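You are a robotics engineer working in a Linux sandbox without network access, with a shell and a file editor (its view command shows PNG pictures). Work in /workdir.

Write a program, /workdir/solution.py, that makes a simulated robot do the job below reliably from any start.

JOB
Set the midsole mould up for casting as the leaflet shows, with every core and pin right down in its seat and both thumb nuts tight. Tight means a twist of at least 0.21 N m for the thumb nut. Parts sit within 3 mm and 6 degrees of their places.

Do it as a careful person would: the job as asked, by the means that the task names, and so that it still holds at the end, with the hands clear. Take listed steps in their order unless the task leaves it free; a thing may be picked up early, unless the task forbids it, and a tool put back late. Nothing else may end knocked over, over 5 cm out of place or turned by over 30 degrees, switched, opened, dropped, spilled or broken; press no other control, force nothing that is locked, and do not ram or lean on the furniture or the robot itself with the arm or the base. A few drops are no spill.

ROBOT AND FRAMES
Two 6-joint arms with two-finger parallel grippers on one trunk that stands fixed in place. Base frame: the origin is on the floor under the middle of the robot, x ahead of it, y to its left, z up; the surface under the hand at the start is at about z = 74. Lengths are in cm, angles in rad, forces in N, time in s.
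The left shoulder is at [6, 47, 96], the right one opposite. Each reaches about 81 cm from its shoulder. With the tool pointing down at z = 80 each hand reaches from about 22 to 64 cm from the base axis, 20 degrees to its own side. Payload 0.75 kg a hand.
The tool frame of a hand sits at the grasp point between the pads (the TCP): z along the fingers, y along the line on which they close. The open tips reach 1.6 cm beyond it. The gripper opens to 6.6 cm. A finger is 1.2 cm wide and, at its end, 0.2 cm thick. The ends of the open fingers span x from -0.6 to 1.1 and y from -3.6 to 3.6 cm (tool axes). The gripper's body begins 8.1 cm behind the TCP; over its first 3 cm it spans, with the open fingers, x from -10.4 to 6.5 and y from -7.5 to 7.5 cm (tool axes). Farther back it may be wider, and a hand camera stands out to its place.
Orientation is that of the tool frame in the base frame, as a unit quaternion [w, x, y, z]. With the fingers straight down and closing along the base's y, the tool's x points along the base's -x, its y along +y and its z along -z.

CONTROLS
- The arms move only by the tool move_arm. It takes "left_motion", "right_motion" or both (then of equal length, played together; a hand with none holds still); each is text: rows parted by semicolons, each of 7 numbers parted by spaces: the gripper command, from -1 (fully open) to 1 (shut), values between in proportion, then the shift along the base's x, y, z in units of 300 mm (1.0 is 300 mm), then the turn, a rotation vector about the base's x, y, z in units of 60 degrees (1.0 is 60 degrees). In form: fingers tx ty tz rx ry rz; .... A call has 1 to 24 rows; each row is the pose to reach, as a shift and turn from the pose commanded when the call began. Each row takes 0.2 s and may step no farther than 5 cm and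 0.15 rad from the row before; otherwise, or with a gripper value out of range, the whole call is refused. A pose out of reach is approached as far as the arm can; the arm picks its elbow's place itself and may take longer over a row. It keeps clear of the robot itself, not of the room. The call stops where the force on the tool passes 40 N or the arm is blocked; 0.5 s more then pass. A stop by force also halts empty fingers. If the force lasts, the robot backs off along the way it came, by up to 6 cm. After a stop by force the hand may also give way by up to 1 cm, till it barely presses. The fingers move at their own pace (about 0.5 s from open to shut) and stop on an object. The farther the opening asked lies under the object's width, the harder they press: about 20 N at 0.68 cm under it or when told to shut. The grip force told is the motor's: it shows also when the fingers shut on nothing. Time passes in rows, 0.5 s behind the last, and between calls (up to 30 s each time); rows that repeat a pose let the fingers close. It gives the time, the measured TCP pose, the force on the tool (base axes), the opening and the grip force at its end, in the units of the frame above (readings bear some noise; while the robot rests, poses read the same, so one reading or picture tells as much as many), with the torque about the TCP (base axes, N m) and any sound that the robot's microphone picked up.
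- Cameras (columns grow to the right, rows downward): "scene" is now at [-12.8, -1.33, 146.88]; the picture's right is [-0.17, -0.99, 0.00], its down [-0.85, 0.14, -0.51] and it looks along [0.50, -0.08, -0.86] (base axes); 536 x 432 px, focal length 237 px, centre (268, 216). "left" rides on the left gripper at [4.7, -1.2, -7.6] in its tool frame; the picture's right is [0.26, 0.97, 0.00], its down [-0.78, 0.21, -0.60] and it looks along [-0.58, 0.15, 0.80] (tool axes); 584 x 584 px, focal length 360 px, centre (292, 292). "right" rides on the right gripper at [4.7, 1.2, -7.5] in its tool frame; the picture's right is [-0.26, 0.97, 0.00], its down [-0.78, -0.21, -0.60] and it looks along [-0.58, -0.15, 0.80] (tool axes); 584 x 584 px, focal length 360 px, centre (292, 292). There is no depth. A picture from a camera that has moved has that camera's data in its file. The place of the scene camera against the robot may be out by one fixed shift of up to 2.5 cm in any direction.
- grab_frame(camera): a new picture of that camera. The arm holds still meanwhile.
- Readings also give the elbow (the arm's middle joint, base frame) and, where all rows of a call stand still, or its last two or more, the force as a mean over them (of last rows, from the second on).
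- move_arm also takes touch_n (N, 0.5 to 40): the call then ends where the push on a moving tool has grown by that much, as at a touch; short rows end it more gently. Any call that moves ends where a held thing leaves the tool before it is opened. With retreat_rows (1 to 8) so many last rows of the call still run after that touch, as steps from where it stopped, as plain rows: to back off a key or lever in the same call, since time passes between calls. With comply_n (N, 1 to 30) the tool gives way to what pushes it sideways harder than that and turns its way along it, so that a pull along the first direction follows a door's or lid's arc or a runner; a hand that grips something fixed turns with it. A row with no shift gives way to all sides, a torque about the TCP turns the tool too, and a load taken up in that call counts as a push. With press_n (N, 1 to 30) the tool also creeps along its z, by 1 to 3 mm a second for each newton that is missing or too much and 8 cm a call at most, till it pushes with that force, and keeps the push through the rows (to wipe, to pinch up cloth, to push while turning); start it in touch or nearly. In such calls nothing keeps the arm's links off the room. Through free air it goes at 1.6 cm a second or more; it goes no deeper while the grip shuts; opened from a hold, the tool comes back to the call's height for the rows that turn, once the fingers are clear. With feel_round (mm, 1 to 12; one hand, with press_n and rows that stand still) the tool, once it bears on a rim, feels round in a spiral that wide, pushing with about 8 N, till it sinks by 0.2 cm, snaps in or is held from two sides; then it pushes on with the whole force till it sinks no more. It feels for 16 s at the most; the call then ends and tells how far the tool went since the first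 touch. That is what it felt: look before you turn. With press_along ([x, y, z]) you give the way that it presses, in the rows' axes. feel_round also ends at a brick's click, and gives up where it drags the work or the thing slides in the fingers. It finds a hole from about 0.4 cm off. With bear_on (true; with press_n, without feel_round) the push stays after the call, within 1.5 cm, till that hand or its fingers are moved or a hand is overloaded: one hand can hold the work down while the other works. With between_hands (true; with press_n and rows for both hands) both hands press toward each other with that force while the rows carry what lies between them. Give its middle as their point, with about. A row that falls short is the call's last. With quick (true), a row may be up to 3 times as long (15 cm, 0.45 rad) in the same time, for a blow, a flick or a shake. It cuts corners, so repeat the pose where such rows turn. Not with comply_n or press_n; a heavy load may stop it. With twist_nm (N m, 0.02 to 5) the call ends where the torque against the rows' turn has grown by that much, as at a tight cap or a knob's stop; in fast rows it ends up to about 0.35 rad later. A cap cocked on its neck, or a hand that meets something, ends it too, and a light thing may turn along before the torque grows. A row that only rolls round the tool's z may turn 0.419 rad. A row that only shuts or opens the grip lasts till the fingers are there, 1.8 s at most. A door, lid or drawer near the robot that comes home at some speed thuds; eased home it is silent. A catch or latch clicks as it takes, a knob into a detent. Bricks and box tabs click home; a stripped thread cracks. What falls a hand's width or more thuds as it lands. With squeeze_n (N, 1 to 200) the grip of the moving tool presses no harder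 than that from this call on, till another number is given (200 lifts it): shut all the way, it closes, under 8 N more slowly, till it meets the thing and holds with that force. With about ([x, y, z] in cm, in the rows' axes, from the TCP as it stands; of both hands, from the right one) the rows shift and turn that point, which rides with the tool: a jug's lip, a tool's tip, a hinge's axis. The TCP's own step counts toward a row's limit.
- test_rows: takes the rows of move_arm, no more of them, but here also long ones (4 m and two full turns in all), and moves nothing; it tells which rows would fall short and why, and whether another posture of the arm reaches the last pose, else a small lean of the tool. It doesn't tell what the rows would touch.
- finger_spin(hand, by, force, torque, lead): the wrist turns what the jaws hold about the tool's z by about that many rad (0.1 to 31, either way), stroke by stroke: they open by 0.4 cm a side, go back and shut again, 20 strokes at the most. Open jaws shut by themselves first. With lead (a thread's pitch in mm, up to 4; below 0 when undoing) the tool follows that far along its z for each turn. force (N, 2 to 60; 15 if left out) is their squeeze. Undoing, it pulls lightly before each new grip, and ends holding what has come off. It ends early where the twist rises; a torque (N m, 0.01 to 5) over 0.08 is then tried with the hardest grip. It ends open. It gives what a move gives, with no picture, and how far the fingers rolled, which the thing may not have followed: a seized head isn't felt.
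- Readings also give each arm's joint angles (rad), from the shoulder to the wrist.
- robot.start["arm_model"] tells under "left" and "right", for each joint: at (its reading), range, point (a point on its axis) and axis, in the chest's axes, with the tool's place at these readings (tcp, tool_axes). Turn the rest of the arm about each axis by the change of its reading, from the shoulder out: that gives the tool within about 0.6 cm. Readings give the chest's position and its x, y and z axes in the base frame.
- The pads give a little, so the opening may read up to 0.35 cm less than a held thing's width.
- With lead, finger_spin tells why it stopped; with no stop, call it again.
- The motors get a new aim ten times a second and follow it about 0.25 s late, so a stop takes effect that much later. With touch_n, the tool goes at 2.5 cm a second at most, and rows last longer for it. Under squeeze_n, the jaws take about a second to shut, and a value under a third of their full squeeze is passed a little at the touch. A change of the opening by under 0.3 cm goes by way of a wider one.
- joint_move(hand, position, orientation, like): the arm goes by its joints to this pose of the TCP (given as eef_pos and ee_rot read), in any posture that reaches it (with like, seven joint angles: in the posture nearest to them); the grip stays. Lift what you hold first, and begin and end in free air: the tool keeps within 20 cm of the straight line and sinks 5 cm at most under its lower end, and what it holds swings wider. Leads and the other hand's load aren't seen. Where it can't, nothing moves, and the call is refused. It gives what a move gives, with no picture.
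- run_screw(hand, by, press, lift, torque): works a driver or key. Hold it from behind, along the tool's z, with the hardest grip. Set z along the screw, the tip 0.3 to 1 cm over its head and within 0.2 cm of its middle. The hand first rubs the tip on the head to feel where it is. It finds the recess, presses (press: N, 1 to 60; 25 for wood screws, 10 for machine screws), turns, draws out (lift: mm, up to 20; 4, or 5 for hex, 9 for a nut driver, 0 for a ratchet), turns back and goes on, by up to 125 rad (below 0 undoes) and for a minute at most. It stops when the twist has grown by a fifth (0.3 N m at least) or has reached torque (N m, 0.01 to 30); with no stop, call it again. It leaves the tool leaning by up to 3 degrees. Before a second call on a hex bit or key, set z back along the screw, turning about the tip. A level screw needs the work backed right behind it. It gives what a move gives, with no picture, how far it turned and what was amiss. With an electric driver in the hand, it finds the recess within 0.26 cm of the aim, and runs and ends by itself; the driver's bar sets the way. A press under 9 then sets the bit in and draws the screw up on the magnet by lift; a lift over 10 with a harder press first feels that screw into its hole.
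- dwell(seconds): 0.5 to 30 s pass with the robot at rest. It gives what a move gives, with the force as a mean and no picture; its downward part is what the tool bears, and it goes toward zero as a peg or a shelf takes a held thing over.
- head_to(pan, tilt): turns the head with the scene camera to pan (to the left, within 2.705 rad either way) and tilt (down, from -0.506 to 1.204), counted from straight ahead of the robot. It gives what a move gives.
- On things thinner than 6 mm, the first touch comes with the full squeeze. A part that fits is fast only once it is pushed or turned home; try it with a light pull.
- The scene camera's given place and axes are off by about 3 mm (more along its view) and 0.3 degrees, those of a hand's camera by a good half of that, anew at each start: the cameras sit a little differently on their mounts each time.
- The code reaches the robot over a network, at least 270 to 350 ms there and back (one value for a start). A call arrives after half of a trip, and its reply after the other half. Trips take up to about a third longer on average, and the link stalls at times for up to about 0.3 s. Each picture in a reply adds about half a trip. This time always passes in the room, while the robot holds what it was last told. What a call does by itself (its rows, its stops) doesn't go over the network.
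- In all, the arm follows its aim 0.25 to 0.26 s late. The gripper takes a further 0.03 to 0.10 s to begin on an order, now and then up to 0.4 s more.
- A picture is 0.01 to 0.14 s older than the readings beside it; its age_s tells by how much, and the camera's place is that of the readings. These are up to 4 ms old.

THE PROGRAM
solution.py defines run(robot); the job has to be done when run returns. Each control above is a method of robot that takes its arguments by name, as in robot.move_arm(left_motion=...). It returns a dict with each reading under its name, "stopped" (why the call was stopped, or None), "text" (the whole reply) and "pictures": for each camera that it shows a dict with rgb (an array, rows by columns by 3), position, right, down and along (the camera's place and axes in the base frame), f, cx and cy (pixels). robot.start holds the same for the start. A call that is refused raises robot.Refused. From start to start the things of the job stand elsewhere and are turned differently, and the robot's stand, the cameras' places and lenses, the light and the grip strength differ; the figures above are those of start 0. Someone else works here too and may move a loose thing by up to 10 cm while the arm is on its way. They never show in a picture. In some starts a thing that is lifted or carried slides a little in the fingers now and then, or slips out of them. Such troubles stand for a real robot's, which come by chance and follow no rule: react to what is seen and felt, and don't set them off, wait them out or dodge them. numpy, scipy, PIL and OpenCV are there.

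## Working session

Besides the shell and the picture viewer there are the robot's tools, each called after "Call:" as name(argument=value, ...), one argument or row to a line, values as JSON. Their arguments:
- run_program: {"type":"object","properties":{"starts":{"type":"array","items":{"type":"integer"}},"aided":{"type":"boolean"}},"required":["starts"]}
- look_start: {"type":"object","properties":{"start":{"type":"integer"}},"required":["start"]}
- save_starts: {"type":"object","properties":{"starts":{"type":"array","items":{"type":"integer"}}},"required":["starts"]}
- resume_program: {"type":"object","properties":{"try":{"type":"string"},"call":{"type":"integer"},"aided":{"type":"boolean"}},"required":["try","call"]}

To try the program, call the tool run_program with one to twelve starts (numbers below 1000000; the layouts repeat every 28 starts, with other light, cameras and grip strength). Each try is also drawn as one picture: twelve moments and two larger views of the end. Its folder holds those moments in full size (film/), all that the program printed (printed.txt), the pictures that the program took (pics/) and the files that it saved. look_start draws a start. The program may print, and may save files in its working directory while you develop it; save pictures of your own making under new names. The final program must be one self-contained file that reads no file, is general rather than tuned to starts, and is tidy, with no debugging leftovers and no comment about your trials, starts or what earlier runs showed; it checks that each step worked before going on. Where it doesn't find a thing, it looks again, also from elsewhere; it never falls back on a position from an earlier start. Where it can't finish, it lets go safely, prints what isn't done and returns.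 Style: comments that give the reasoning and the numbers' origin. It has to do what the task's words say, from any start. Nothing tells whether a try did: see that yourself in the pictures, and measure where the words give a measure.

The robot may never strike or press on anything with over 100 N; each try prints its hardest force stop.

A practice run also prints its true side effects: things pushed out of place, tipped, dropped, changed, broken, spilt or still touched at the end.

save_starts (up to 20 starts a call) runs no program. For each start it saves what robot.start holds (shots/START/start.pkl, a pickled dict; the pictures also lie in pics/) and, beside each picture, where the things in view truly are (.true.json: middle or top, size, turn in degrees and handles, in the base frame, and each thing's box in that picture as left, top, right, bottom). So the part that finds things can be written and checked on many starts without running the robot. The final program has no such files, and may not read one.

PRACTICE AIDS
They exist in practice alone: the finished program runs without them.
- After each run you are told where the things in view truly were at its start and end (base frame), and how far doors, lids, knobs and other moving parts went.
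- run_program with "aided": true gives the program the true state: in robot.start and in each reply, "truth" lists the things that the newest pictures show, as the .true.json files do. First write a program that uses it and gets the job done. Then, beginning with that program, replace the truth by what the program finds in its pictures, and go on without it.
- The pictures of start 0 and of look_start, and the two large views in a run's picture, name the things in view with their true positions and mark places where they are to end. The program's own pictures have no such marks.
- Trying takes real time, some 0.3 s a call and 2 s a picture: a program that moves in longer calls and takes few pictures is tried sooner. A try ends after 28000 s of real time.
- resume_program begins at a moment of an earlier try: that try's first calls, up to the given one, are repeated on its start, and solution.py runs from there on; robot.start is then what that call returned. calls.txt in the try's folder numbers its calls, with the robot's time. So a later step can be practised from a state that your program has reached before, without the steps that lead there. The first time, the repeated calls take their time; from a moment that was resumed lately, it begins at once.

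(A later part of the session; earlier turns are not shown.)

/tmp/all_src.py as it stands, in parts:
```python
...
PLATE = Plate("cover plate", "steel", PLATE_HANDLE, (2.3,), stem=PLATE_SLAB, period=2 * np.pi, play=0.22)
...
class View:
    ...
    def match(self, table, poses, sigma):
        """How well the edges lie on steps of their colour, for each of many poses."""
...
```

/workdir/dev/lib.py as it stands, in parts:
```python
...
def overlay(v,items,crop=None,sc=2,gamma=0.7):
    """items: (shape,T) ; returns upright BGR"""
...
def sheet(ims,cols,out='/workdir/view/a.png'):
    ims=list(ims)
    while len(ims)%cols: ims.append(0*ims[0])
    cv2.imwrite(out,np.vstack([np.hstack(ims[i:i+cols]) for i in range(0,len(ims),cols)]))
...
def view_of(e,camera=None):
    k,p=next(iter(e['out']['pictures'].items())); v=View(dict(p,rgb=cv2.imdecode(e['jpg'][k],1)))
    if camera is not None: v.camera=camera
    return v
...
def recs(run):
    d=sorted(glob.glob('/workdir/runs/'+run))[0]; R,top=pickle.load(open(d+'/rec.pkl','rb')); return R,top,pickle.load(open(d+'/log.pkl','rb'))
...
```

View /workdir/view/a.png

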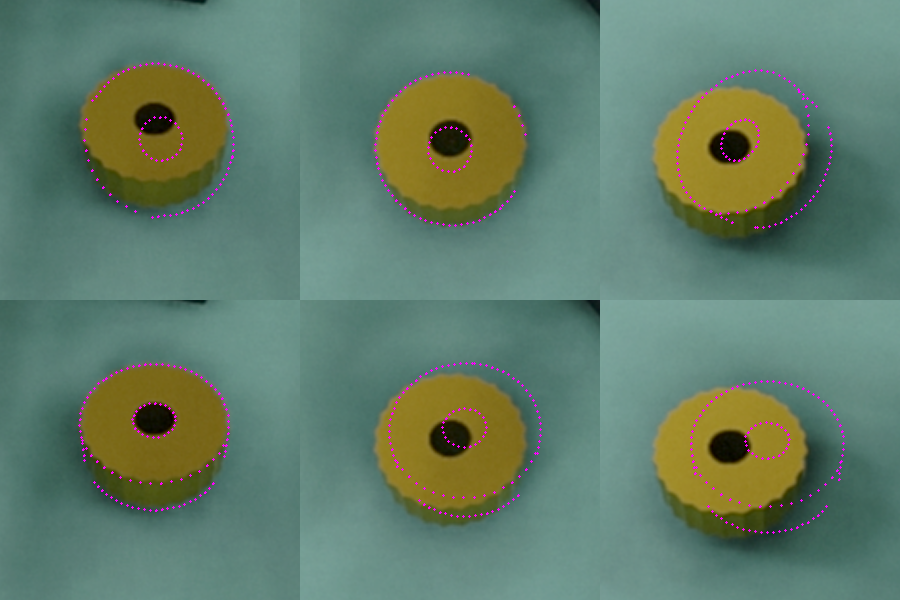

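```bash
cd /workdir; grep -n "" runs/028_start7/trace.txt | awk -F: '$0 ~ /#(49[5-9]|5[01][0-9]|52[0-5])/ || 0' | head -5; head -3 runs/028_start7/trace.txt; grep -n -i "nut" runs/028_start7/trace.txt | head -30; cat dev/dbg.py | head -80
```

```text
   0     0  survey
   0     0  overview
   4     0 layout True (array([48.6, -8.3, 77.8]), np.float64(-89.7)) (array([ 49.4, -38. ,  76.4]), np.float64(-89.7)) (array([61.2, -3.2, 74. ]), np.float64(-96.9))
275: 242     0    new thumb nut [41.8 12.  74. ] yaw -0 lean 0 TRUE [42.0, 13.4, 74.7] y-127 t0
276: 242     0    new thumb nut [50.7 16.7 74. ] yaw 11 lean 0 TRUE [51.0, 18.1, 74.7] y-74 t0
277: 242     0 TAKE thumb nut left cost 0.2 tilt0.26 az-0.60 st0.0 | tilt0.26 az-0.78 st0.0 tip [0.1 0.  0.7] 
283: 253     0    measure thumb nut True 0.95/94 moved [4.7 0.4 2.8] at [51.2 16.7 74.3] yaw -40.7+-17.2 TRUE [51.0, 18.1, 74.7] y-74 t0
284: 255     0    measure thumb nut True 0.98/94 moved [-0.3 -0.4  0.8] at [51.2 16.7 74.4] yaw -39.9+-17.2 TRUE [51.0, 18.1, 74.7] y-74 t0
294: 265   571   sink thumb nut True 1
299: 270     0    height thumb nut 6.7 0.96/97 yaw -3.0 TRUE [48.5, 4.6, 80.1] y-117 t0
304: 277     0    height thumb nut 6.9 0.99/99 yaw -3.0 TRUE [48.5, 4.6, 80.1] y-125 t0
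318: 300     0    height thumb nut 5.8 0.97/100 yaw -2.5 TRUE [48.5, 4.6, 79.9] y-135 t0
332: 322     0    height thumb nut 4.1 0.97/98 yaw -2.5 TRUE [48.5, 4.6, 79.8] y-76 t0
343: 340     0    height thumb nut 3.4 0.94/94 yaw -1.9 TRUE [48.5, 4.6, 79.8] y108 t0
351: 352     0    height thumb nut 3.1 0.95/96 yaw -2.3 TRUE [48.5, 4.6, 79.7] y15 t0
356: 358     0    height thumb nut 3.0 0.96/96 yaw -2.1 TRUE [48.5, 4.6, 79.7] y-53 t0
361: 366     0    height thumb nut 3.0 0.96/97 yaw -1.7 TRUE [48.5, 4.6, 79.7] y-73 t0
369: 377     0    height thumb nut 2.5 0.97/97 yaw -2.6 TRUE [48.5, 4.6, 79.7] y-159 t0
374: 385     0    height thumb nut 2.4 0.97/97 yaw -2.1 TRUE [48.5, 4.6, 79.7] y-178 t0
385: 404     0    height thumb nut 1.5 0.98/98 yaw -1.6 TRUE [48.5, 4.6, 79.6] y-21 t0
390: 412     0    height thumb nut 1.3 0.97/97 yaw -1.8 TRUE [48.5, 4.6, 79.6] y-106 t0
395: 418     0    height thumb nut 1.2 0.98/98 yaw -1.5 TRUE [48.5, 4.6, 79.6] y-109 t0
400: 425     0    height thumb nut 1.1 0.98/99 yaw -1.1 TRUE [48.5, 4.6, 79.6] y-156 t0
405: 433     0    height thumb nut 1.0 0.96/96 yaw -0.3 TRUE [48.5, 4.6, 79.6] y-168 t0
419: 458     0    height thumb nut -0.1 0.93/95 yaw -0.6 TRUE [48.5, 4.6, 79.4] y-173 t0
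446: 493     0    height thumb nut None 0.13/12 yaw -0.6 TRUE [48.5, 4.6, 79.3] y-56 t0
449: 495     0    height thumb nut -1.0 0.99/100 yaw 0.0 TRUE [48.5, 4.6, 79.3] y-56 t0
450: 495     0 TAKE thumb nut right cost 2.9 tilt0.70 az0.79 st0.9 | tilt0.70 az2.17 st0.5 tip [0.2 0.  1. ] 
451: 500     0    measure thumb nut True 1.00/95 moved [ 0.7  0.1 -0.4] at [41.9 12.  74. ] yaw 48.8+-17.2 TRUE [42.0, 13.4, 74.7] y-127 t0
452: 502     0    measure thumb nut True 1.00/100 moved [ 0.2  0.3 -0.1] at [41.9 12.  73.9] yaw 43.8+-17.2 TRUE [42.0, 13.4, 74.7] y-127 t0
453: 504     0    measure thumb nut True 1.00/104 moved [-0.4  0.3 -0.1] at [41.9 12.1 73.9] yaw 46.7+-17.2 TRUE [42.0, 13.4, 74.7] y-127 t0
455: 511  1104 SETBACK in take : the fingers didn't close on the thumb nut
459: 521     0    make_out thumb nut [41.9 12.1 74.9] views [517, 519, 521]
# ---- development only: tracing
import time as _time
_T = []; _S = {}
def _tr(*a):
    r = _S['robot']; _T.append('%4d %5.0f ' % (r.n, r.log[-1]['out'].get('t', 0)) + ' '.join(str(x) for x in a))
    if _S.get('echo'): print(_T[-1])
def _true(kind, p):
    ts = _S['robot'].things(kind.name)
    if not ts: return ''
    t = min(ts, key=lambda t: np.linalg.norm(np.array(t['centre']) - p)); return 'TRUE %s y%d t%d' % (t['centre'], t['yaw'], t['tilt'])
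def _wrap(cls, name, after=None, before=None):
    old = getattr(cls, name)
    def new(self, *a, **k):
        ctx = before(self, *a, **k) if before else None
        try: out = old(self, *a, **k)
        except Setback as e:
            if not hasattr(e, 'told'): e.told = 1; _tr('SETBACK in', name, ':', str(e)[:150])
            raise
        if after: after(self, out, ctx, *a, **k)
        return out
    setattr(cls, name, new)
def _mm(v): return np.round(np.array(v) * 10, 1)
def _desc(arm, T): return 'tilt%.2f az%.2f st%.1f' % (-np.arcsin(T[2, 0]), np.arctan2(-T[0, 1], T[1, 1]), arm.strain(arm.joints_for(T)))
def _keep(view, what, T):
    _S['robot'].log[view.n].setdefault('fits', []).append((what, inv(view.camera) @ T)); _S['robot'].log[view.n]['depth'] = view.hand.astype(np.float16)
_fit = View.fit
def _fit2(self, shape, *a, **k):
    f = _fit(self, shape, *a, **k); f.shape = shape; self.fits = getattr(self, 'fits', []) + [f]; return f
View.fit = _fit2
def _best(view, shape, since=0):
    fs = [f for f in getattr(view, 'fits', [])[since:] if f.shape == shape]
    f = max(fs, key=lambda f: f.score) if fs else None
    return '%.2f/%d' % (f.share, f.count) if f else '-'
def _looked(s, v, c): v.n = _S['robot'].n
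_wrap(Arm, 'look', _looked)
_wrap(Arm, 'learn', lambda s, o, c, view, fit, real, *a: (_tr('   learn', s.side[0], 'rack' if fit.shape is rack_edges else 'mould', '%.2f/%d' % (fit.share, fit.count), 'innov', _mm(c), 'rest', _mm((fit.T - real)[:3, 3])),
      _keep(view, 'rack' if fit.shape is rack_edges else 'mould' if fit.shape is mould_edges else 'cover plate', fit.T)), lambda s, view, fit, real, *a: (fit.T - real)[:3, 3])
_wrap(Arm, 'measure_mount', lambda s, o, c, v: _tr('   mount', s.mounted, _mm((s.mount - s.given_mount)[:3, 3])))
_wrap(Arm, 'settle', lambda s, o, c, point, goal, *a: _tr('   settle', _mm(c[1] - goal), '->', _mm(apply(s.tool, point) - goal), _S['robot'].n - c[0], 'F', s.force), lambda s, point, *a: (_S['robot'].n, apply(s.tool, point)))
_wrap(Arm, 'shift', lambda s, o, c, point, *goals, **k: k.get('bear') and _tr('   push' if len(goals) < 4 else '   circle', _mm(apply(s.tool, point) - goals[-1]), 'goal z %.2f' % goals[-1][2], 'F', s.force, 'w', s.width, _true(s.load.kind, apply(s.tool, point)) if s.load else ''))
_wrap(Arm, 'grip', lambda s, o, c, w: w == 0 and _tr('   shut', s.width, s.reading[s.side + '_gripper_force']))
_wrap(Arm, 'send')
_wrap(Arm, 'follow', lambda s, o, c, *a, **k: k.get('bear') and _tr('   turn', 'w', s.width, 'T', s.torque, 'F', s.force, (s.reading['stopped'] or '')[:20], _true(NUT, apply(s.tool, TIP))))
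_wrap(Bench, 'measure', lambda s, o, c, view, part, *a: (_tr('   measure', part.kind.name, o, _best(view, part.kind.edges), 'moved', _mm((part.T - c)[:3, 3]), 'at', part.T[:3, 3].round(1), 'yaw %.1f+-%.1f' % (np.degrees(yaw_of(part.T)), np.degrees(part.yaw_doubt)), _true(part.kind, part.middle)), _keep(view, part.kind.name, part.T)), lambda s, view, part, *a: part.T)
def _noticed(s, o, c, view):
    for p in c:
        if p not in s.parts: _tr('   gone', p.kind.name, p.T[:3, 3].round(1))
    for p in s.parts:
        if p not in c:
            _tr('   new', p.kind.name, p.T[:3, 3].round(1), 'yaw %.0f lean %.0f' % (np.degrees(yaw_of(p.T)), np.degrees(lean_of(p.T))), '' if p.vague else _true(p.kind, p.middle))
            if not p.vague: _keep(view, p.kind.name, p.T)
_wrap(Bench, 'notice', _noticed, lambda s, view: list(s.parts))
_wrap(Bench, 'lay_out', lambda s, o, c, v, w: _tr('layout', o, *[(T[:3, 3].round(1), round(np.degrees(yaw_of(T)), 1)) for T in (s.mould, s.rack, s.leaflet) if T is not None]))
_wrap(Hands, 'see_load', lambda s, o, c, view: (_tr('   load', _best(view, s.arm.load.kind.edges), 'SLID' if s.arm.gripped is not c else '', 'vs grip', _mm((s.arm.held - c)[:3, 3]), 'lean %.1f yaw %.1f' % (np.degrees(lean_of(s.arm.load.T)), np.degrees(yaw_of(s.arm.load.T))), _true(s.arm.load.kind, s.arm.load.middle)), _keep(view, s.arm.load.kind.name, s.arm.load.T)), lambda s, v: s.arm.gripped)
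_wrap(Hands, 'take', None, lambda s, m: _tr('TAKE', m.part.kind.name, m.arm.side, 'cost %.1f' % m.cost, _desc(m.arm, m.part.T @ m.take_turn @ m.grip), '|', _desc(m.arm, m.goal @ m.grip), 'tip', apply(m.grip, TIP).round(1), '' if m.final else 'RELAY %s' % m.goal[:2, 3].round()))
_wrap(Hands, 'insert', lambda s, o, c, g, d: _tr(' inserted'), lambda s, g, d: _tr(' insert at', (inv(s.bench.mould) @ g)[:3, 3].round(1)))
_wrap(Hands, 'views_of', None, lambda s, p, *a: _tr(' views of', np.round(p, 1), a))
_wrap(Job, 'height_in', lambda s, o, c, view, seat, *a: (_tr('   height', seat.kind.name, None if o is None else round(o * 10, 1), _best(view, seat.kind.edges, c), 'yaw %.1f' % np.degrees(yaw_of(inv(s.bench.mould) @ seat.part.T)), _true(seat.kind, seat.part.middle)), _keep(view, seat.kind.name, s.seen @ seat.part.T)), lambda s, view, seat, *a: len(getattr(view, 'fits', [])))
for _n in ('lay', 'overview', 'calibrate', 'recover', 'tighten', 'wrench', 'sweep', 'confirm', 'find', 'study', 'survey'):
    _wrap(Job, _n, None, (lambda n: lambda s, *a, **k: _tr(' ' + n) if n not in ('find', 'study', 'confirm', 'sweep') else None)(_n))
_run = run
def _job(robot):
    _S['robot'] = robot; t = _time.process_time()
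    try: _run(robot)
    finally:
        open('trace.txt', 'w').write('\n'.join(_T) + '\n'); print('calls', robot.n, 'cpu %.0f' % (_time.process_time() - t), 'setbacks', sum('SETBACK' in l for l in _T))
run = spied(_job, REPLAY if 'REPLAY' in globals() else None)
_wrap(Hands, 'sink', lambda s, o, c, t, d: _tr('  sink', s.arm.load.kind.name, o, _S['robot'].n - c), lambda s, t, d: (_tr('  mouth at %.2f floor %.2f' % (t[2] + d, t[2]), 'give', s.arm.give(s.arm.held[:3, 3]).round(2), 'reach %.0f' % s.arm.outreach(s.arm.q)), _S['robot'].n)[1])

_wrap(View, 'oval_yaw', lambda s, o, c, kind, T: _tr('   oval', None if o is None else round(np.degrees(o), 1), 'dist %.1f slant %.2f az %.0f' % (np.linalg.norm(c), np.arccos(-unit(c)[2]), np.degrees(np.arctan2(c[1], c[0]))), _true(kind, T[:3, 3])), lambda s, kind, T: T[:3, 3] + 2.2 * UP - s.camera[:3, 3])
def _made(s, o, c, views, lump):
    _tr('   make_out', lump.kind.name, lump.middle.round(1), 'views', [v.n for v in views]); _noticed(s, o, c, views[0])
_wrap(Bench, 'make_out', _made, lambda s, *a: list(s.parts))
_wrap(Bench, 'notice_guide', lambda s, o, c, view, points: _noticed(s, o, c, view), lambda s, *a: list(s.parts))
```

```bash
cd /workdir; sed -n 448,475p runs/028_start7/trace.txt | cut -c1-200; cat src/40_arm.py
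```

```text
 495     0    learn l mould 0.66/50 innov [ 2.1 -1.5 -0.3] rest [ 1.6 -1.1 -0.5]
 495     0    height thumb nut -1.0 0.99/100 yaw 0.0 TRUE [48.5, 4.6, 79.3] y-56 t0
 495     0 TAKE thumb nut right cost 2.9 tilt0.70 az0.79 st0.9 | tilt0.70 az2.17 st0.5 tip [0.2 0.  1. ] 
 500     0    measure thumb nut True 1.00/95 moved [ 0.7  0.1 -0.4] at [41.9 12.  74. ] yaw 48.8+-17.2 TRUE [42.0, 13.4, 74.7] y-127 t0
 502     0    measure thumb nut True 1.00/100 moved [ 0.2  0.3 -0.1] at [41.9 12.  73.9] yaw 43.8+-17.2 TRUE [42.0, 13.4, 74.7] y-127 t0
 504     0    measure thumb nut True 1.00/104 moved [-0.4  0.3 -0.1] at [41.9 12.1 73.9] yaw 46.7+-17.2 TRUE [42.0, 13.4, 74.7] y-127 t0
 509  1101    settle [-1.3  1.8  3.5] -> [ 2.5 -0.5  3.9] 3 F [-2.5 -4.6  0.4]
 511  1104 SETBACK in take : the fingers didn't close on the thumb nut
 511  1104  recover
 513  1108  views of [41.9 12.1 74.9] (14, [(0.7, -0.9), (0.3, 0.0), (0.7, 0.9)])
 517     0    learn l mould 0.68/25 innov [1.2 0.1 0.3] rest [0.5 0.1 0.2]
 521     0    make_out thumb nut [41.9 12.1 74.9] views [517, 519, 521]
 521     0  overview
 524     0    gone thumb nut [41.9 12.1 73.9]
 524     0    new something brass [42.2 12.4 74. ] yaw 0 lean 0 
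 524     0  views of [54.8 -7.8 75.8] (21, [(0.4, 0.0)])
 526     0    learn r mould 0.99/153 innov [ 0.7 -1.   0.6] rest [ 0.7 -0.9  0.6]
 526     0  views of [45.2 -1.4 79.6] (21, [(0.4, 0.0)])
 528     0    learn r mould 0.92/189 innov [ 0.4 -0.1 -0.4] rest [ 0.3 -0.2 -0.4]
 528     0  views of [ 54.8 -14.2  75.8] (21, [(0.4, 0.0)])
 530     0    learn r mould 0.98/217 innov [ 0.3 -0.8  0.5] rest [ 0.2 -0.6  0.4]
 530     0  views of [ 45.2 -17.4  79.6] (21, [(0.4, 0.0)])
 532     0    learn r mould 0.92/231 innov [ 0.3 -0.4  0.1] rest [ 0.3 -0.4  0.1]
 532     0  views of [ 54.8 -30.2  75. ] (21, [(0.4, 0.0)])
 534     0    learn r rack 0.69/61 innov [ 4.   0.9 -0.3] rest [ 3.8  0.8 -0.3]
 534     0  views of [ 74. -27.  75.] (21, [(0.4, 0.0)])
 536     0  views of [67.6 17.8 75. ] (21, [(0.4, 0.0)])
 539     0  views of [ 54.8 -46.2  75. ] (21, [(0.4, 0.0)])


# ---------------------------------------------------------------- the arms

class Chain:
    """An arm's joints: waist, shoulder, elbow, forearm roll, wrist pitch and wrist roll. Their signs are those
    of the right arm; lengths come from the robot's own arm model."""

    USED = [0, 1, 3, 4, 5, 6]
    AXES = np.eye(3)[[2, 1, 1, 0, 1, 0]]
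    TOOL_AXES = rotm((0, np.pi / 2, 0))

    def __init__(self, start, side):
        model = start["arm_model"][side]
        at, points, axes, limits = (np.array(model[key])[self.USED] for key in ("at", "point", "axis", "range"))
        self.shoulder = points[1] + start["chest position"]
        upper, fore, hand = points[2] - points[1], points[4] - points[2], np.array(model["tcp"]) - points[4]
        self.signs = np.sign([axes[0, 2], 1, 1, axes[3] @ fore, 1, axes[5] @ hand])
        self.low, self.high = np.sort(limits * self.signs[:, None], axis=1).T
        self.lengths = np.linalg.norm([upper, fore, hand], axis=1)
        # The upper arm is crooked forward, so this is also the elbow's reading when the arm is straight.
        self.crook = np.arctan2(np.cross(UP, upper) @ axes[1], upper[2]) - at[1]
        up, forward = self.lengths[0] * np.cos(self.crook), self.lengths[0] * np.sin(self.crook)
        self.links = np.array([(0, 0, 0), (forward, 0, up), (self.lengths[1], 0, 0), (0, 0, 0),
                               (self.lengths[2], 0, 0), (0, 0, 0)])

    def walk(self, q):
        """The tool's pose, and each joint's place and axis."""
        R, place, places, axes = np.eye(3), self.shoulder, [], []
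        for axis, link, angle in zip(self.AXES, self.links, q - [0, 0, np.pi / 2, 0, 0, 0]):
            places.append(place)
            axes.append(R @ axis)
            R = R @ rotm(axis * angle)
            place = place + R @ link
        return pose(place, R @ self.TOOL_AXES), np.array(places), np.array(axes)

    def forward(self, q):
        return self.walk(q)[0]

    def inverse(self, T):
        """The joints for one pose or many, with the elbow up and the wrist bent down; NaN beyond the arm's length."""
        upper, fore, hand = self.lengths
        x, y, z = np.moveaxis(T[..., :3, 3] - hand * T[..., :3, 2] - self.shoulder, -1, 0)
        cos_bend = (x * x + y * y + z * z - upper ** 2 - fore ** 2) / (2 * upper * fore)
        bend, waist = np.arccos(np.where(np.abs(cos_bend) <= 1, cos_bend, np.nan)), np.arctan2(y, x)
        lean = np.arctan2(np.hypot(x, y), z) - np.arctan2(fore * np.sin(bend), upper + fore * cos_bend)
        c, s, level, down = np.cos(waist), np.sin(waist), np.sin(lean + bend), -np.cos(lean + bend)
        forearm = np.stack([c * level, s * level, -down, -s, c, 0 * c, c * down, s * down, level], -1)
        W = forearm.reshape(c.shape + (3, 3)) @ T[..., :3, :3] @ self.TOOL_AXES.T
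        return np.stack([waist, lean - self.crook, bend + self.crook, np.arctan2(W[..., 1, 0], -W[..., 2, 0]),
                         np.arccos(np.clip(W[..., 0, 0], -1, 1)), np.arctan2(W[..., 0, 1], W[..., 0, 2])], -1)


class Arm:
    """One arm with its camera. Its joints read up to 3 degrees wrong, so it learns from pictures of the mould where
    its hand really is. All poses that it takes and gives are real ones."""

    # Friction lets each joint trail its command by SLACK in the direction it last moved; weight pulls it down by SAG.
    SLACK = np.array([3.0, 16.0, 7.0, 5.0, 5.0, 6.0]) / 1000
    SAG = np.array([0.0, 15.0, 5.0, 0.0, -10.0, 0.0]) / 1000
    # The wrist's small motors yield about seven times as far to a torque as the large ones.
    SOFTNESS = np.array([1.0, 1.0, 1.0, 7.0, 7.0, 7.0])
    # With the plate in the hand, the shoulder stalls where outreach() passes 134. It then only holds or sinks.
    LIFTING_REACH = 130.0
    FULL_WIDTH = 6.6

    def __init__(self, robot, side):
        self.robot, self.side, self.chain = robot, side, Chain(robot.start, side)
        self.reading = robot.start
        self.opening = self.FULL_WIDTH
        self.trail = np.zeros(6)            # where each joint is in its slack, from -1 to 1
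        self.excess = np.zeros(6)           # how far the command lies beyond that, when the hand bears on something
        self.q = self.read_joints()
        self.given_mount = inv(self.chain.forward(self.q)) @ View(robot.start["pictures"][side]).camera
        self.mount = self.given_mount
        self.mount_cov = spread(0.17, 0.17, 0.17, 0.003, 0.003, 0.003)
        self.body = np.vstack([solid.dots(1.5) for solid in body_solids(np.sign(self.mount[1, 3]))])
        self.errors = self.errors_cov = self.calibrated = None
        self.forget()
        self.mounted = self.parked = False
        self.load = self.load_width = None  # the part in the fingers
        self.gripped = self.held = None     # its pose in the tool's frame: as it was gripped, and as it was last seen

    # ---- where the hand is

    def forget(self):
        """The errors are six joint offsets, a twist of the camera, and a shift of the shoulder against the mould."""
        self.errors, self.calibrated = np.zeros(15), False
        self.errors_cov = spread(*[0.04] * 6, *[0.2] * 3, *[0.004] * 3, 2.0, 2.0, 0.3)

    def read_joints(self):
        """Joint readings have three decimals; the tool's place is told more finely, so it trims them."""
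        q = np.array(self.reading[self.side + "_joint angles"])[Chain.USED] * self.chain.signs
        T, places, axes = self.chain.walk(q)
        slope = np.cross(axes, T[:3, 3] - places).T
        miss = self.reading[self.side + "_eef_pos"] - T[:3, 3]
        return q + slope.T @ np.linalg.solve(slope @ slope.T + 100 * np.eye(3), miss)

    def camera_at(self, q):
        errors = self.errors
        return pose(errors[12:]) @ self.chain.forward(q + errors[:6]) @ self.given_mount @ twist(errors[6:12])

    def tool_at(self, q):
        return self.camera_at(q) @ inv(self.mount)

    def joints_for(self, T):
        errors = self.errors
        read = pose(-errors[12:]) @ T @ (self.mount @ inv(self.given_mount @ twist(errors[6:12])))
        return self.chain.inverse(read) - errors[:6]

    def strain(self, q):
        """How awkward postures are (infinite if they won't do). Near a straight elbow or wrist, small moves of the
        tool take large ones of the joints and come out coarse."""
        elbow, roll, wrist, spin = np.moveaxis(q, -1, 0)[2:]
        room = np.minimum(q - self.chain.low, self.chain.high - q).min(-1)
        fine = (room > 0.05) & (elbow > 0.56) & (wrist > 0.25)
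        strain = (np.maximum(1.0 - elbow, 0) ** 2 + np.maximum(0.6 - wrist, 0) ** 2) / 0.1
        strain += np.maximum(0.15 - room, 0) ** 2 / 0.005
        return np.where(fine, strain + 0.25 * roll ** 2 + 0.08 * spin ** 2, np.inf)

    def outreach(self, q):
        """How far the elbow, the wrist and the tool stand out from the shoulder, added up. With the plate, about
        as much weight hangs on each of the three."""
        (upper, fore, hand), (_, shoulder, elbow, roll, wrist, _) = self.chain.lengths, np.moveaxis(q, -1, 0)
        pitch = shoulder + elbow
        return (3 * upper * np.sin(shoulder + self.chain.crook) + 2 * fore * np.sin(pitch) +
                hand * (np.sin(pitch) * np.cos(wrist) + np.cos(pitch) * np.sin(wrist) * np.cos(roll)))

    @property
    def overloaded(self):
        return self.load is not None and self.load.kind is PLATE and self.outreach(self.q) > self.LIFTING_REACH + 2

    def lowered(self, T):
        """T, or as far under it as it takes to get there without raising a shoulder that is overloaded."""
        while self.overloaded and self.joints_for(T)[1] < self.q[1] - 0.003:
            T = raised(T, -0.05)
        return T

    def give(self, point):
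        """How a point on the hand gives way for each cm that it is pushed up: mostly outward, by about half."""
        _, places, axes = self.chain.walk(self.q)
        slope = np.cross(axes, apply(self.chain.forward(self.q), point) - places)
        motion = (self.SOFTNESS * slope[:, 2]) @ slope
        return motion / motion[2]

    @property
    def tool(self):
        return self.tool_at(self.q)

    @property
    def width(self):
        return self.reading[self.side + "_width"]

    @property
    def force(self):
        return np.array(self.reading[self.side + "_ft_force"])

    @property
    def torque(self):
        return np.array(self.reading[self.side + "_ft_torque"])

    def bearing(self, point):
        return np.arctan2(point[1] - self.chain.shoulder[1], point[0] - self.chain.shoulder[0])

    def camera_slope(self, q):
        """How the errors move the camera, as twists in its own frame."""
        camera = self.camera_at(q)
        _, places, axes = self.chain.walk(q + self.errors[:6])
        back = camera[:3, :3].T
        joints = np.vstack([back @ np.cross(axes, camera[:3, 3] - places - self.errors[12:]).T, back @ axes.T])
        return np.hstack([joints, np.eye(6), np.vstack([back, np.zeros((3, 3))])])

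    # What the joint offsets leave unexplained: about 0.7 mm and 0.1 degrees.
    REST = spread(0.07, 0.07, 0.07, 0.002, 0.002, 0.002)

    def doubt(self, view, T):
        """The covariance that a thing at T seems to have in a view, because the hand's pose is unsure."""
        slope, A = self.camera_slope(view.q), adjoint(inv(T) @ view.camera)
        return A @ (slope @ self.errors_cov @ slope.T + self.REST) @ A.T

    def learn(self, view, fit, real, real_cov=np.zeros((6, 6))):
        """A Kalman step: a thing that is really at one pose showed at another. Moves the view and the fit along."""
        in_camera = inv(view.camera) @ fit.T
        A = adjoint(inv(in_camera))
        noise = np.linalg.inv(A.T @ fit.info @ A + 1e-2 * np.eye(6)) + self.REST
        noise += adjoint(in_camera) @ real_cov @ adjoint(in_camera).T
        before = self.errors
        for _ in range(3):
            slope = self.camera_slope(view.q)
            miss = untwist(inv(self.camera_at(view.q)) @ real @ inv(in_camera))
            gain = self.errors_cov @ slope.T @ np.linalg.inv(slope @ self.errors_cov @ slope.T + noise)
            self.errors = before + gain @ (miss + slope @ (self.errors - before))
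        self.errors_cov = (np.eye(15) - gain @ slope) @ self.errors_cov
        view.camera = self.camera_at(view.q)
        fit.T = view.camera @ in_camera

    def look(self):
        """A picture from the hand. Its camera data tell the joints' present readings."""
        view = View(self.robot.grab_frame(camera=self.side)["pictures"][self.side])
        _, places, axes = self.chain.walk(self.q)
        read = self.chain.forward(self.q) @ self.given_mount
        slope = np.vstack([np.cross(axes, read[:3, 3] - places).T, 20 * axes.T])
        miss = np.r_[view.camera[:3, 3] - read[:3, 3], 20 * rotv(view.camera[:3, :3] @ read[:3, :3].T)]
        self.note(self.q + np.linalg.solve(slope.T @ slope + np.eye(6), slope.T @ miss), np.zeros(6))
        view.q, view.camera = self.q, self.camera_at(self.q)
        view.hand = view.depth = view.depth_of([solid.at(self.tool) for solid in finger_solids(self.width)])
        return view

    def measure_mount(self, view):
        """Finds the open fingers in a picture, and so the camera's place on the hand."""
        hand, table = view.hand, finger_edges(self.width)
        view.depth = np.full_like(hand, 1e3)
        expected = view.camera @ inv(self.mount)
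        A = adjoint(self.mount)
        fit = view.fit(lambda eye: table, expected, A @ self.mount_cov @ A.T, rounds=((24, 3.0),) + View.WIDE)
        view.depth = hand
        if fit.share > 0.6:
            self.mount, self.mounted = inv(fit.T) @ view.camera, True

    # ---- moving

    def note(self, q, commanded):
        """Keeps track of the slack, from how far the joints were told to move and how far they did."""
        moved = q - self.q
        trail = np.clip(self.trail + (commanded - moved) / self.SLACK, -1, 1)
        self.trail = np.where((np.abs(moved) > 0.006) & (moved * commanded > 0), np.sign(moved), trail)
        self.q = q

    def command(self):
        """The joints that the arm is being told to hold, as near as they can be known."""
        return self.q - self.SAG + self.trail * self.SLACK

    def send(self, changes, hold=1, bear=False, **options):
        """Changes the commanded joints by each of these amounts in turn, and holds the last for some rows. With bear,
        the hand is expected to be held back; the next move then first takes back what the joints didn't follow."""
        start = self.command()
        poses = [self.chain.forward(start + self.excess)]
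        for change in list(changes) + [changes[-1]] * hold:
            previous, goal = poses[-1], self.chain.forward(start + change)
            step = untwist(inv(previous) @ goal)
            count = int(max(np.linalg.norm(step[:3]) / 4.8, np.linalg.norm(step[3:]) / 0.145)) + 1
            poses += [between(previous, goal, (k + 1) / count) for k in range(count)]
        for k in range(1, len(poses), 24):
            origin = poses[k - 1]
            rows = [np.r_[1 - 2 * self.opening / self.FULL_WIDTH, (T[:3, 3] - origin[:3, 3]) / 30,
                          rotv(T[:3, :3] @ origin[:3, :3].T) / (np.pi / 3)] for T in poses[k:k + 24]]
            text = "; ".join(" ".join(f"{value:.6f}" for value in row) for row in rows)
            self.reading = self.robot.move_arm(**{self.side + "_motion": text}, **options)
            if self.reading["stopped"]:
                break
        self.note(self.read_joints(), changes[-1])
        self.excess = start + changes[-1] - self.command() if bear else np.zeros(6)
        if self.reading["stopped"]:
            # After a stop the robot takes the measured pose for its command.
            self.trail, self.excess = np.clip(self.SAG / self.SLACK, -1, 1), np.zeros(6)
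            if "twist_nm" not in options:
                raise Setback(self.reading["stopped"])

    def follow(self, path, hold=1, **options):
        """Goes through a list of joint values. Each joint's command leads by its slack, so that it starts on time."""
        path = np.vstack([self.q, path])
        if np.isnan(path).any():
            raise Setback("the way leads out of reach")
        trails = [self.trail]
        for lead in np.clip(np.diff(path, axis=0) / 0.002, -1, 1):
            trails.append(trails[-1] + np.abs(lead) * (np.sign(lead) - trails[-1]))
        commands = path + np.array(trails) * self.SLACK
        self.send(commands[1:] - commands[0], hold, **options)
        if not self.reading["stopped"]:
            trail = np.where(np.ptp(path, axis=0) > 0.006, trails[-1], self.trail)
            self.excess += (self.trail - trail) * self.SLACK * options.get("bear", False)
            self.trail = trail

    def shift(self, point, *goals, step=0.5, **options):
        """Takes a point that rides with the tool straight to each goal in turn. The robot follows small turns only
        to about half a degree, so these rows don't turn; they are found by playing the joints' slack through."""
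        start, q = self.command(), self.q
        origin, here = self.chain.forward(start), apply(self.tool, point)
        if not options.get("bear"):
            goals = [apply(self.lowered(pose(goal - here) @ self.tool), point) for goal in goals]
        marks = np.vstack([np.linspace(a, b, min(int(np.linalg.norm(b - a) / step) + 1, 9) + 1)[1:]
                           for a, b in zip([here, *goals], goals)])
        offset, aim, changes = np.zeros(3), start, []
        for mark in marks:
            reached = q
            for _ in range(25):
                miss = mark - apply(self.tool_at(reached), point)
                further = self.chain.inverse(pose(offset + 0.8 * miss) @ origin)
                if np.linalg.norm(miss) < 0.01 or np.isnan(further).any():
                    break
                offset, aim = offset + 0.8 * miss, further
                reached = np.clip(q, aim + self.SAG - self.SLACK, aim + self.SAG + self.SLACK)
            q = reached
            changes.append(aim - start)
        self.send(changes, 2, **options)

    def settle(self, point, goal, tolerance, tries, leeway=0.15):
        """Corrects until the point is over the goal. The shoulder's friction allows less care in height."""
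        for _ in range(tries):
            miss = goal - apply(self.tool, point)
            if np.linalg.norm(miss[:2]) < tolerance and (abs(miss[2]) < leeway or self.overloaded):
                break
            self.shift(point, goal - UP * np.clip(miss[2], -leeway / 2, leeway / 2))

    def line(self, start, end, step):
        """The joint values along a straight way."""
        x = untwist(inv(start) @ end)
        count = int(max(np.linalg.norm(x[:3]) / step, np.linalg.norm(x[3:]) / (0.04 * step))) + 1
        return self.joints_for(np.array([between(start, end, (k + 1) / count) for k in range(count)]))

    def arc(self, start, end, step):
        """The joint values along a way on which all joints turn evenly, with the hand kept from dipping."""
        ends = self.joints_for(np.array([start, end]))
        if np.isnan(ends).any():
            return ends
        poses = [self.tool_at(q) for q in np.linspace(*ends, 9)]
        moves = np.array([untwist(inv(A) @ B) for A, B in zip(poses, poses[1:])])
        count = int(8 * max(np.linalg.norm(moves[:, :3], axis=1).max() / step,
                            np.linalg.norm(moves[:, 3:], axis=1).max() / (0.04 * step))) + 1
        # The first and last rows are shorter, so that what is carried isn't jerked.
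        shares = np.r_[0.4, np.arange(1, count), count - 0.4, count] / count
        path = ends[0] + shares[:, None] * (ends[1] - ends[0])
        poses = np.array([self.tool_at(q) for q in path])
        poses[:, 2, 3] = start[2, 3] + shares * (end[2, 3] - start[2, 3])
        level = self.joints_for(poses)
        return np.where(np.isfinite(self.strain(level))[:, None], level, path)

    def slide(self, T, step=1.0):
        self.follow(self.line(self.tool, self.lowered(T), step), 2)

    def grip(self, opening):
        self.opening = opening
        self.send([np.zeros(6)], 2)

    def check_load(self):
        if self.load is not None and self.width < self.load_width - 0.5:
            raise Setback(f"the {self.load.kind.name} has slipped out")
```

```bash
cd /workdir; sed -n 262,300p runs/028_start7/trace.txt | cut -c1-170; grep -c "learn l" runs/028_start7/trace.txt; grep "learn l" runs/028_start7/trace.txt | tail -22 | cut -c1-120; python3 - <<'E'
exec(open('/workdir/dev/lib.py').read())
R,top,L=recs('028_start7')
for n in (242,253,255,517,519,521):
    e=L[n]; print(n,list(e['out']['pictures']), [ (s,np.round(e['out'].get(s+'_joint angles',[0]),2)) for s in ('left',)], L[n-1]['out'].get('left_joint angles'))
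E
```

```text
 232   499    push [0.3 0.7 0.9] goal z 79.23 F [-0.3 -0.1 -2.2] w 1.36 TRUE [48.4, -7.0, 81.0] y-90 t3
 233   501    push [0.5 0.9 1. ] goal z 78.87 F [0.7 2.5 0.9] w 1.39 TRUE [48.4, -7.0, 80.7] y-90 t4
 234   502    push [ 0.9 -0.4  1. ] goal z 78.52 F [ 0.7  0.4 -3.2] w 1.36 TRUE [48.4, -7.1, 80.3] y-90 t2
 235   504    push [0.8 0.2 1.7] goal z 78.17 F [-5.8 -7.3 -4. ] w 1.36 TRUE [48.4, -7.0, 80.0] y-90 t2
 236   506    push [1.6 0.4 3.4] goal z 77.89 F [-5.1 -7.3 -2.1] w 1.36 TRUE [48.5, -7.0, 79.8] y-90 t2
 237   510    circle [ 1.5  0.2 -0.2] goal z 77.93 F [ 3.5  5.9 -3.9] w 1.39 TRUE [48.4, -7.0, 79.5] y-90 t0
 237   510   sink cover plate True 8
 237   510  inserted
 240     0    learn r mould 0.95/182 innov [-0.3 -0.3 -0. ] rest [-0.3 -0.2 -0.1]
 240     0    height cover plate -0.1 0.96/183 yaw -0.1 TRUE [48.5, -7.0, 79.4] y-90 t0
 240     0  views of [42.4 10.3 75. ] (17, [(0.8, 0.0)])
 242     0    gone something brass [49.9 15.4 74. ]
 242     0    gone something brass [42.4 10.3 74. ]
 242     0    new thumb nut [41.8 12.  74. ] yaw -0 lean 0 TRUE [42.0, 13.4, 74.7] y-127 t0
 242     0    new thumb nut [50.7 16.7 74. ] yaw 11 lean 0 TRUE [51.0, 18.1, 74.7] y-74 t0
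 242     0 TAKE thumb nut left cost 0.2 tilt0.26 az-0.60 st0.0 | tilt0.26 az-0.78 st0.0 tip [0.1 0.  0.7] 
 244   529  calibrate
 247     0    mount True [ 1.8  1.1 -0.2]
 247     0    learn l mould 0.80/284 innov [ 1.8 12.4 -0.5] rest [0. 0. 0.]
 249     0    learn l mould 0.83/235 innov [1.4 0.7 0.7] rest [0.2 0.3 0.1]
 251     0    learn l mould 0.85/248 innov [ 0.5  0.3 -0.1] rest [ 0.3  0.2 -0.1]
 253     0    measure thumb nut True 0.95/94 moved [4.7 0.4 2.8] at [51.2 16.7 74.3] yaw -40.7+-17.2 TRUE [51.0, 18.1, 74.7] y-74 t0
 255     0    measure thumb nut True 0.98/94 moved [-0.3 -0.4  0.8] at [51.2 16.7 74.4] yaw -39.9+-17.2 TRUE [51.0, 18.1, 74.7] y-74 t0
 256   554    settle [-0.4 -0.3 -0.4] -> [-0.4 -0.3 -0.4] 0 F [ 1.1 -0.4  1. ]
 257   555    shut 2.84 33.6
 259     0    load 0.94/82  vs grip [ 0.4 -0.   0.2] lean 1.9 yaw -40.0 TRUE [51.0, 18.1, 76.8] y-74 t2
 259     0  insert at [-11.6   0.    1.6]
 261     0    learn l mould 0.89/72 innov [ 2.  -0.3  2.6] rest [0.5 0.3 0.7]
 261     0    load 0.94/82  vs grip [0.4 0.  0.2] lean 1.5 yaw 1.4 TRUE [48.4, 4.7, 81.7] y-32 t1
 264   569    settle [-0.9  1.2  1.1] -> [0.4 0.1 0.3] 2 F [ 3.6 -2.6 -0.7]
 264   569   mouth at 79.93 floor 79.50 give [ 0.41 -0.27  1.  ] reach 145
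 265   571    push [ 0.5 -0.3 -0.9] goal z 79.68 F [ 0.8 -1.9  2.2] w 2.84 TRUE [48.4, 4.6, 80.3] y-32 t1
 265   571   sink thumb nut True 1
 265   571  inserted
 266   575    turn w 2.71 T [ 0.05 -0.59  0.04] F [-8.7  5.9  1.6]  TRUE [48.5, 4.6, 80.1] y-117 t0
 268   579  tighten
 270     0    learn l mould 0.95/73 innov [0.8 0.4 0.5] rest [0.5 0.3 0.3]
 270     0    height thumb nut 6.7 0.96/97 yaw -3.0 TRUE [48.5, 4.6, 80.1] y-117 t0
 272   590    settle [-1.3  3.7  9. ] -> [-0.2 -0.9  1. ] 2 F [ 2.1 -2.   0.7]
27
 277     0    learn l mould 1.00/72 innov [ 0.5 -0.1  0.2] rest [ 0.4 -0.1  0.2]
 300     0    learn l mould 0.90/54 innov [ 1.   0.2 -0.1] rest [ 0.8  0.1 -0.1]
 322     0    learn l mould 0.93/71 innov [ 0.6 -0.2  0.6] rest [ 0.5 -0.2  0.5]
 340     0    learn l mould 0.97/73 innov [0.7 0.1 0.2] rest [0.6 0.1 0.2]
 352     0    learn l mould 0.94/67 innov [ 0.6 -0.2 -0. ] rest [ 0.5 -0.2  0. ]
 358     0    learn l mould 0.95/69 innov [ 0.6 -0.3  0.4] rest [ 0.6 -0.2  0.4]
 366     0    learn l mould 0.97/73 innov [ 0.6 -0.   0.2] rest [ 0.6 -0.   0.2]
 377     0    learn l mould 0.97/65 innov [ 0.3 -0.1  0.3] rest [ 0.2 -0.1  0.3]
 385     0    learn l mould 0.90/63 innov [0.4 0.1 0.1] rest [0.3 0.1 0. ]
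 404     0    learn l mould 0.89/66 innov [ 0.3 -0.4  0.4] rest [ 0.2 -0.4  0.3]
 412     0    learn l mould 0.94/67 innov [ 0.5 -0.4  0.5] rest [ 0.4 -0.3  0.5]
 418     0    learn l mould 0.86/62 innov [ 0.3 -0.5  0.5] rest [ 0.2 -0.5  0.4]
 425     0    learn l mould 0.88/66 innov [ 0.4 -0.2  0.4] rest [ 0.4 -0.1  0.4]
 433     0    learn l mould 0.92/68 innov [ 0.3 -0.2  0.3] rest [ 0.2 -0.2  0.3]
 458     0    learn l mould 0.85/48 innov [ 0.7 -0.4  0.3] rest [ 0.7 -0.3  0.3]
 493     0    learn l mould 0.61/68 innov [-3.4  1.4  3.2] rest [0.1 0.3 2. ]
 495     0    learn l mould 0.66/50 innov [ 2.1 -1.5 -0.3] rest [ 1.6 -1.1 -0.5]
 517     0    learn l mould 0.68/25 innov [1.2 0.1 0.3] rest [0.5 0.1 0.2]
 551     0    learn l mould 0.67/28 innov [0.9 0.1 0.2] rest [0.5 0.1 0.2]
 557     0    learn l mould 0.88/221 innov [ 2.1 -5.2 -1.9] rest [ 1.2 -3.4 -1.6]
 574     0    learn l mould 0.83/43 innov [ 1.1 -2.6  1.4] rest [ 0.9 -1.9  1.1]
 576     0    learn l mould 0.81/68 innov [-0.7 -0.3 -0.4] rest [-0.6 -0.3 -0.4]
242 ['right'] [('left', array([0]))] [0.134, -0.494, 0.0, 2.26, 0.016, 1.365, 0.127]
253 ['left'] [('left', array([0]))] [0.571, 0.691, 0.0, 1.504, 0.026, 0.693, -0.072]
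255 ['left'] [('left', array([0]))] [0.557, 0.702, 0.0, 1.482, 0.049, 0.7, -0.206]
517 ['left'] [('left', array([0]))] [0.726, 0.651, 0.0, 1.564, -0.065, 0.972, -0.778]
519 ['left'] [('left', array([0]))] [0.773, 0.747, 0.0, 1.356, -0.023, 1.248, -0.002]
521 ['left'] [('left', array([0]))] [0.805, 0.71, 0.0, 1.426, 0.019, 1.042, 1.0]
```

```bash
cd /workdir; sed -n 436,449p runs/028_start7/trace.txt | cut -c1-170; python3 - <<'E'
exec(open('/workdir/dev/lib.py').read())
R,top,L=recs('028_start7')
ims=[]
for n in (458,493,495,557):
    e=L[n]; v=view_of(e); 
    if 'depth' in e: v.hand=v.depth=e['depth'].astype(np.float32)
    v.camera=np.eye(4)
    its=[(PLATE.edges,M) for w,M in e.get('fits',[]) if w=='cover plate']
    print(n,[w for w,M in e.get('fits',[])],e['out']['pictures']['left'].get('age_s'), np.round(L[n-1]['out']['left_joint angles'],2))
    ims.append(overlay(v,its,sc=1))
sheet(ims,2)
E
```

```text
 480  1043    turn w 2.71 T [ 0.43 -0.17 -0.01] F [  9.8 -11.   -3.6]  TRUE [48.5, 4.6, 79.4] y25 t0
 481  1045    turn w 2.71 T [ 0.09 -0.51  0.01] F [-4.6  2.5 -0.1]  TRUE [48.5, 4.6, 79.4] y6 t0
 482  1047    turn w 2.71 T [ 0.21 -0.35 -0.01] F [-2.5  0.1 -0.5]  TRUE [48.5, 4.6, 79.4] y-14 t0
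 486  1055    settle [ 1.3  0.6 -1.4] -> [-0.  -0.8  0.6] 2 F [-5.3  6.7  0.1]
 487  1057    shut 2.71 32.6
 487  1057  wrench
 488  1059    turn w 2.71 T [ 0.54 -0.12  0.11] F [ 7.8 -8.  -1.6]  TRUE [48.5, 4.6, 79.3] y-37 t0
 489  1060    turn w 2.73 T [ 0.23 -0.21  0.55] F [ 7.  -8.  -4.4]  TRUE [48.5, 4.6, 79.3] y-53 t0
 490  1062    turn w 2.9 T [-0.05 -0.07  0.31] F [-6.4  5.7  2. ]  TRUE [48.5, 4.6, 79.3] y-56 t0
 493     0    learn l mould 0.61/68 innov [-3.4  1.4  3.2] rest [0.1 0.3 2. ]
 493     0    height thumb nut None 0.13/12 yaw -0.6 TRUE [48.5, 4.6, 79.3] y-56 t0
 493     0  views of [48.4  3.4 79.6] (13, [(0.9, 0.5), (0.9, -0.5), (0.6, 0.0)])
 495     0    learn l mould 0.66/50 innov [ 2.1 -1.5 -0.3] rest [ 1.6 -1.1 -0.5]
 495     0    height thumb nut -1.0 0.99/100 yaw 0.0 TRUE [48.5, 4.6, 79.3] y-56 t0
458 ['cover plate', 'thumb nut'] 0.036 [ 0.87  0.96  0.    0.92 -0.29  1.11  1.06]
493 ['cover plate', 'thumb nut'] 0.023 [ 0.76  0.87  0.    1.    0.1   1.04 -0.21]
495 ['cover plate', 'thumb nut'] 0.024 [ 0.89  0.74  0.    1.24 -0.33  0.85  0.76]
557 ['cover plate'] 0.026 [ 0.92  0.85  0.    0.77 -0.01  1.13 -0.  ]
```

View /workdir/view/a.png

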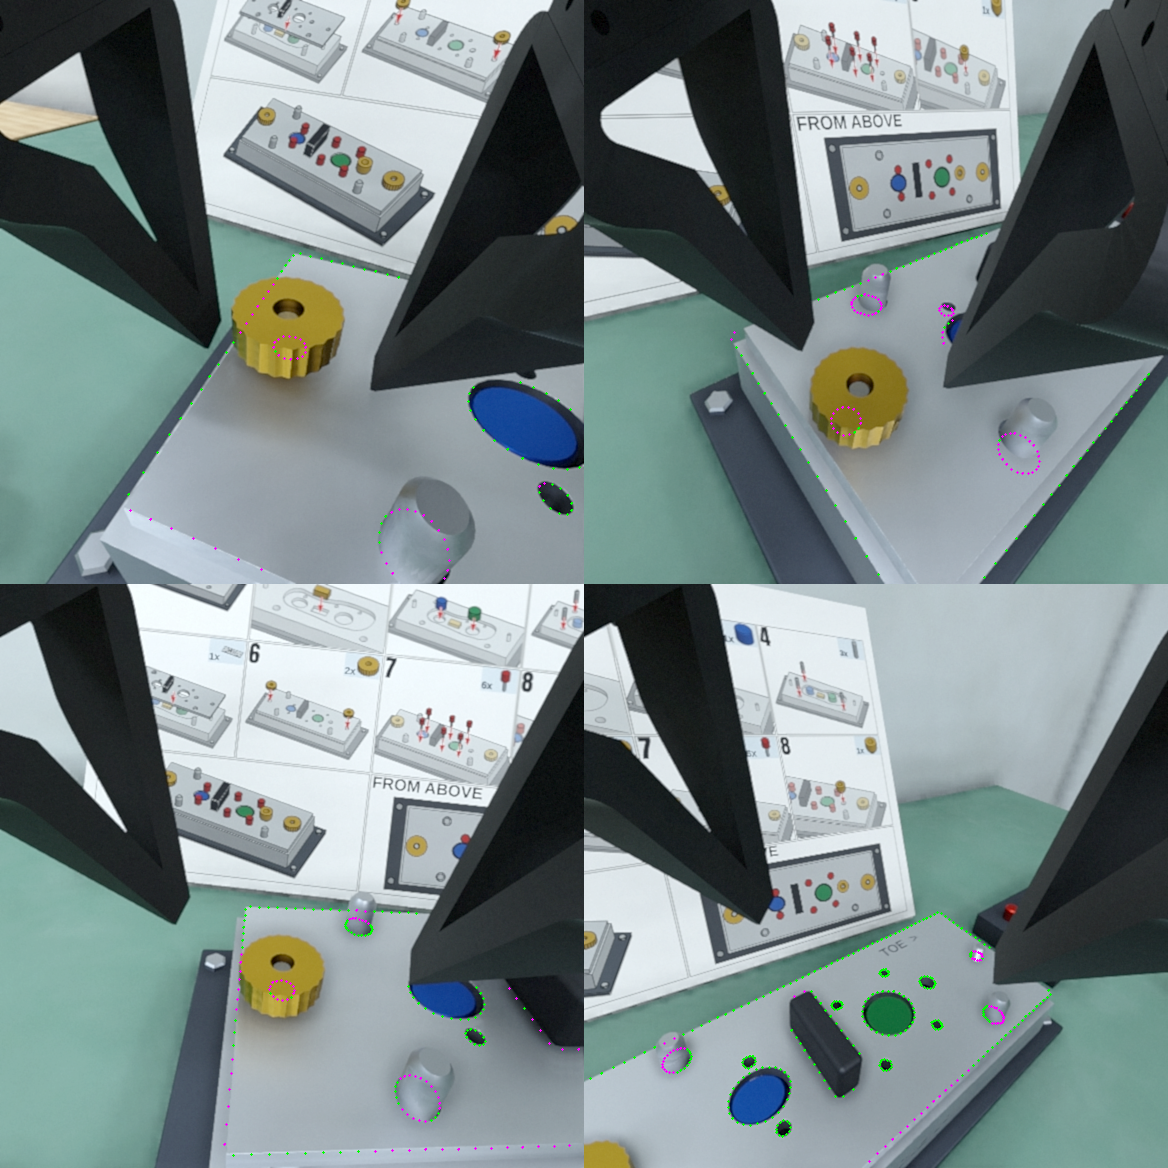

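```bash
cd /workdir; cat > dev/b3.py <<'E'
import re,glob,sys,numpy as np
rows=[]
for f in sorted(glob.glob('/workdir/runs/%s_start*/trace.txt'%sys.argv[1])):
    cnt={'l':0,'r':0}
    for l in open(f):
        m=re.match(r'\s*(\d+)\s+\d+\s+learn (\w) (\w+) ([\d.]+)/(\d+) innov \[(.*?)\] rest \[(.*?)\]',l)
        if m:
            cnt[m[2]]+=1
            if cnt[m[2]]>3 and m[3]=='mould': rows.append((f.split('/')[3],int(m[1]),m[2],float(m[4]),int(m[5]),np.linalg.norm(np.array(m[6].split(),float)),np.linalg.norm(np.array(m[7].split(),float))))
print(len(rows))
s=np.array([r[3] for r in rows]); n=np.array([r[5] for r in rows]); c=np.array([r[4] for r in rows])
for a,b in((.55,.62),(.62,.7),(.7,.8),(.8,.9),(.9,1.01)):
    k=(s>=a)&(s<b); print(a,b,k.sum(),np.percentile(n[k],[50,90,99,100]).round(1))
for r in rows:
    if r[5]>3.0: print(r[:5],round(r[5],1),round(r[6],1))
E
python3 dev/b3.py '02[78]'
```

```text
1837
0.55 0.62 19 [1.  2.3 4.5 4.9]
0.62 0.7 43 [0.8 2.  3.4 4. ]
0.7 0.8 209 [0.7 1.3 2.5 3.4]
0.8 0.9 395 [0.8 1.5 3.2 5.9]
0.9 1.01 1171 [0.5 1.2 1.9 4.2]
('027_start11', 860, 'l', 0.93, 138) 4.0 1.4
('027_start20', 314, 'l', 0.8, 43) 3.1 1.8
('027_start24', 438, 'l', 0.95, 214) 3.8 1.6
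('027_start24', 474, 'l', 0.92, 96) 4.2 2.3
('027_start3', 14, 'r', 0.83, 174) 4.8 1.8
('027_start3', 43, 'r', 0.72, 121) 3.4 1.9
('027_start5', 518, 'l', 0.83, 137) 3.8 0.3
('028_start0', 14, 'r', 0.66, 47) 4.0 1.0
('028_start7', 261, 'l', 0.89, 72) 3.3 0.9
('028_start7', 493, 'l', 0.61, 68) 4.9 2.0
('028_start7', 557, 'l', 0.88, 221) 5.9 3.9
('028_start7', 574, 'l', 0.83, 43) 3.2 2.4
```

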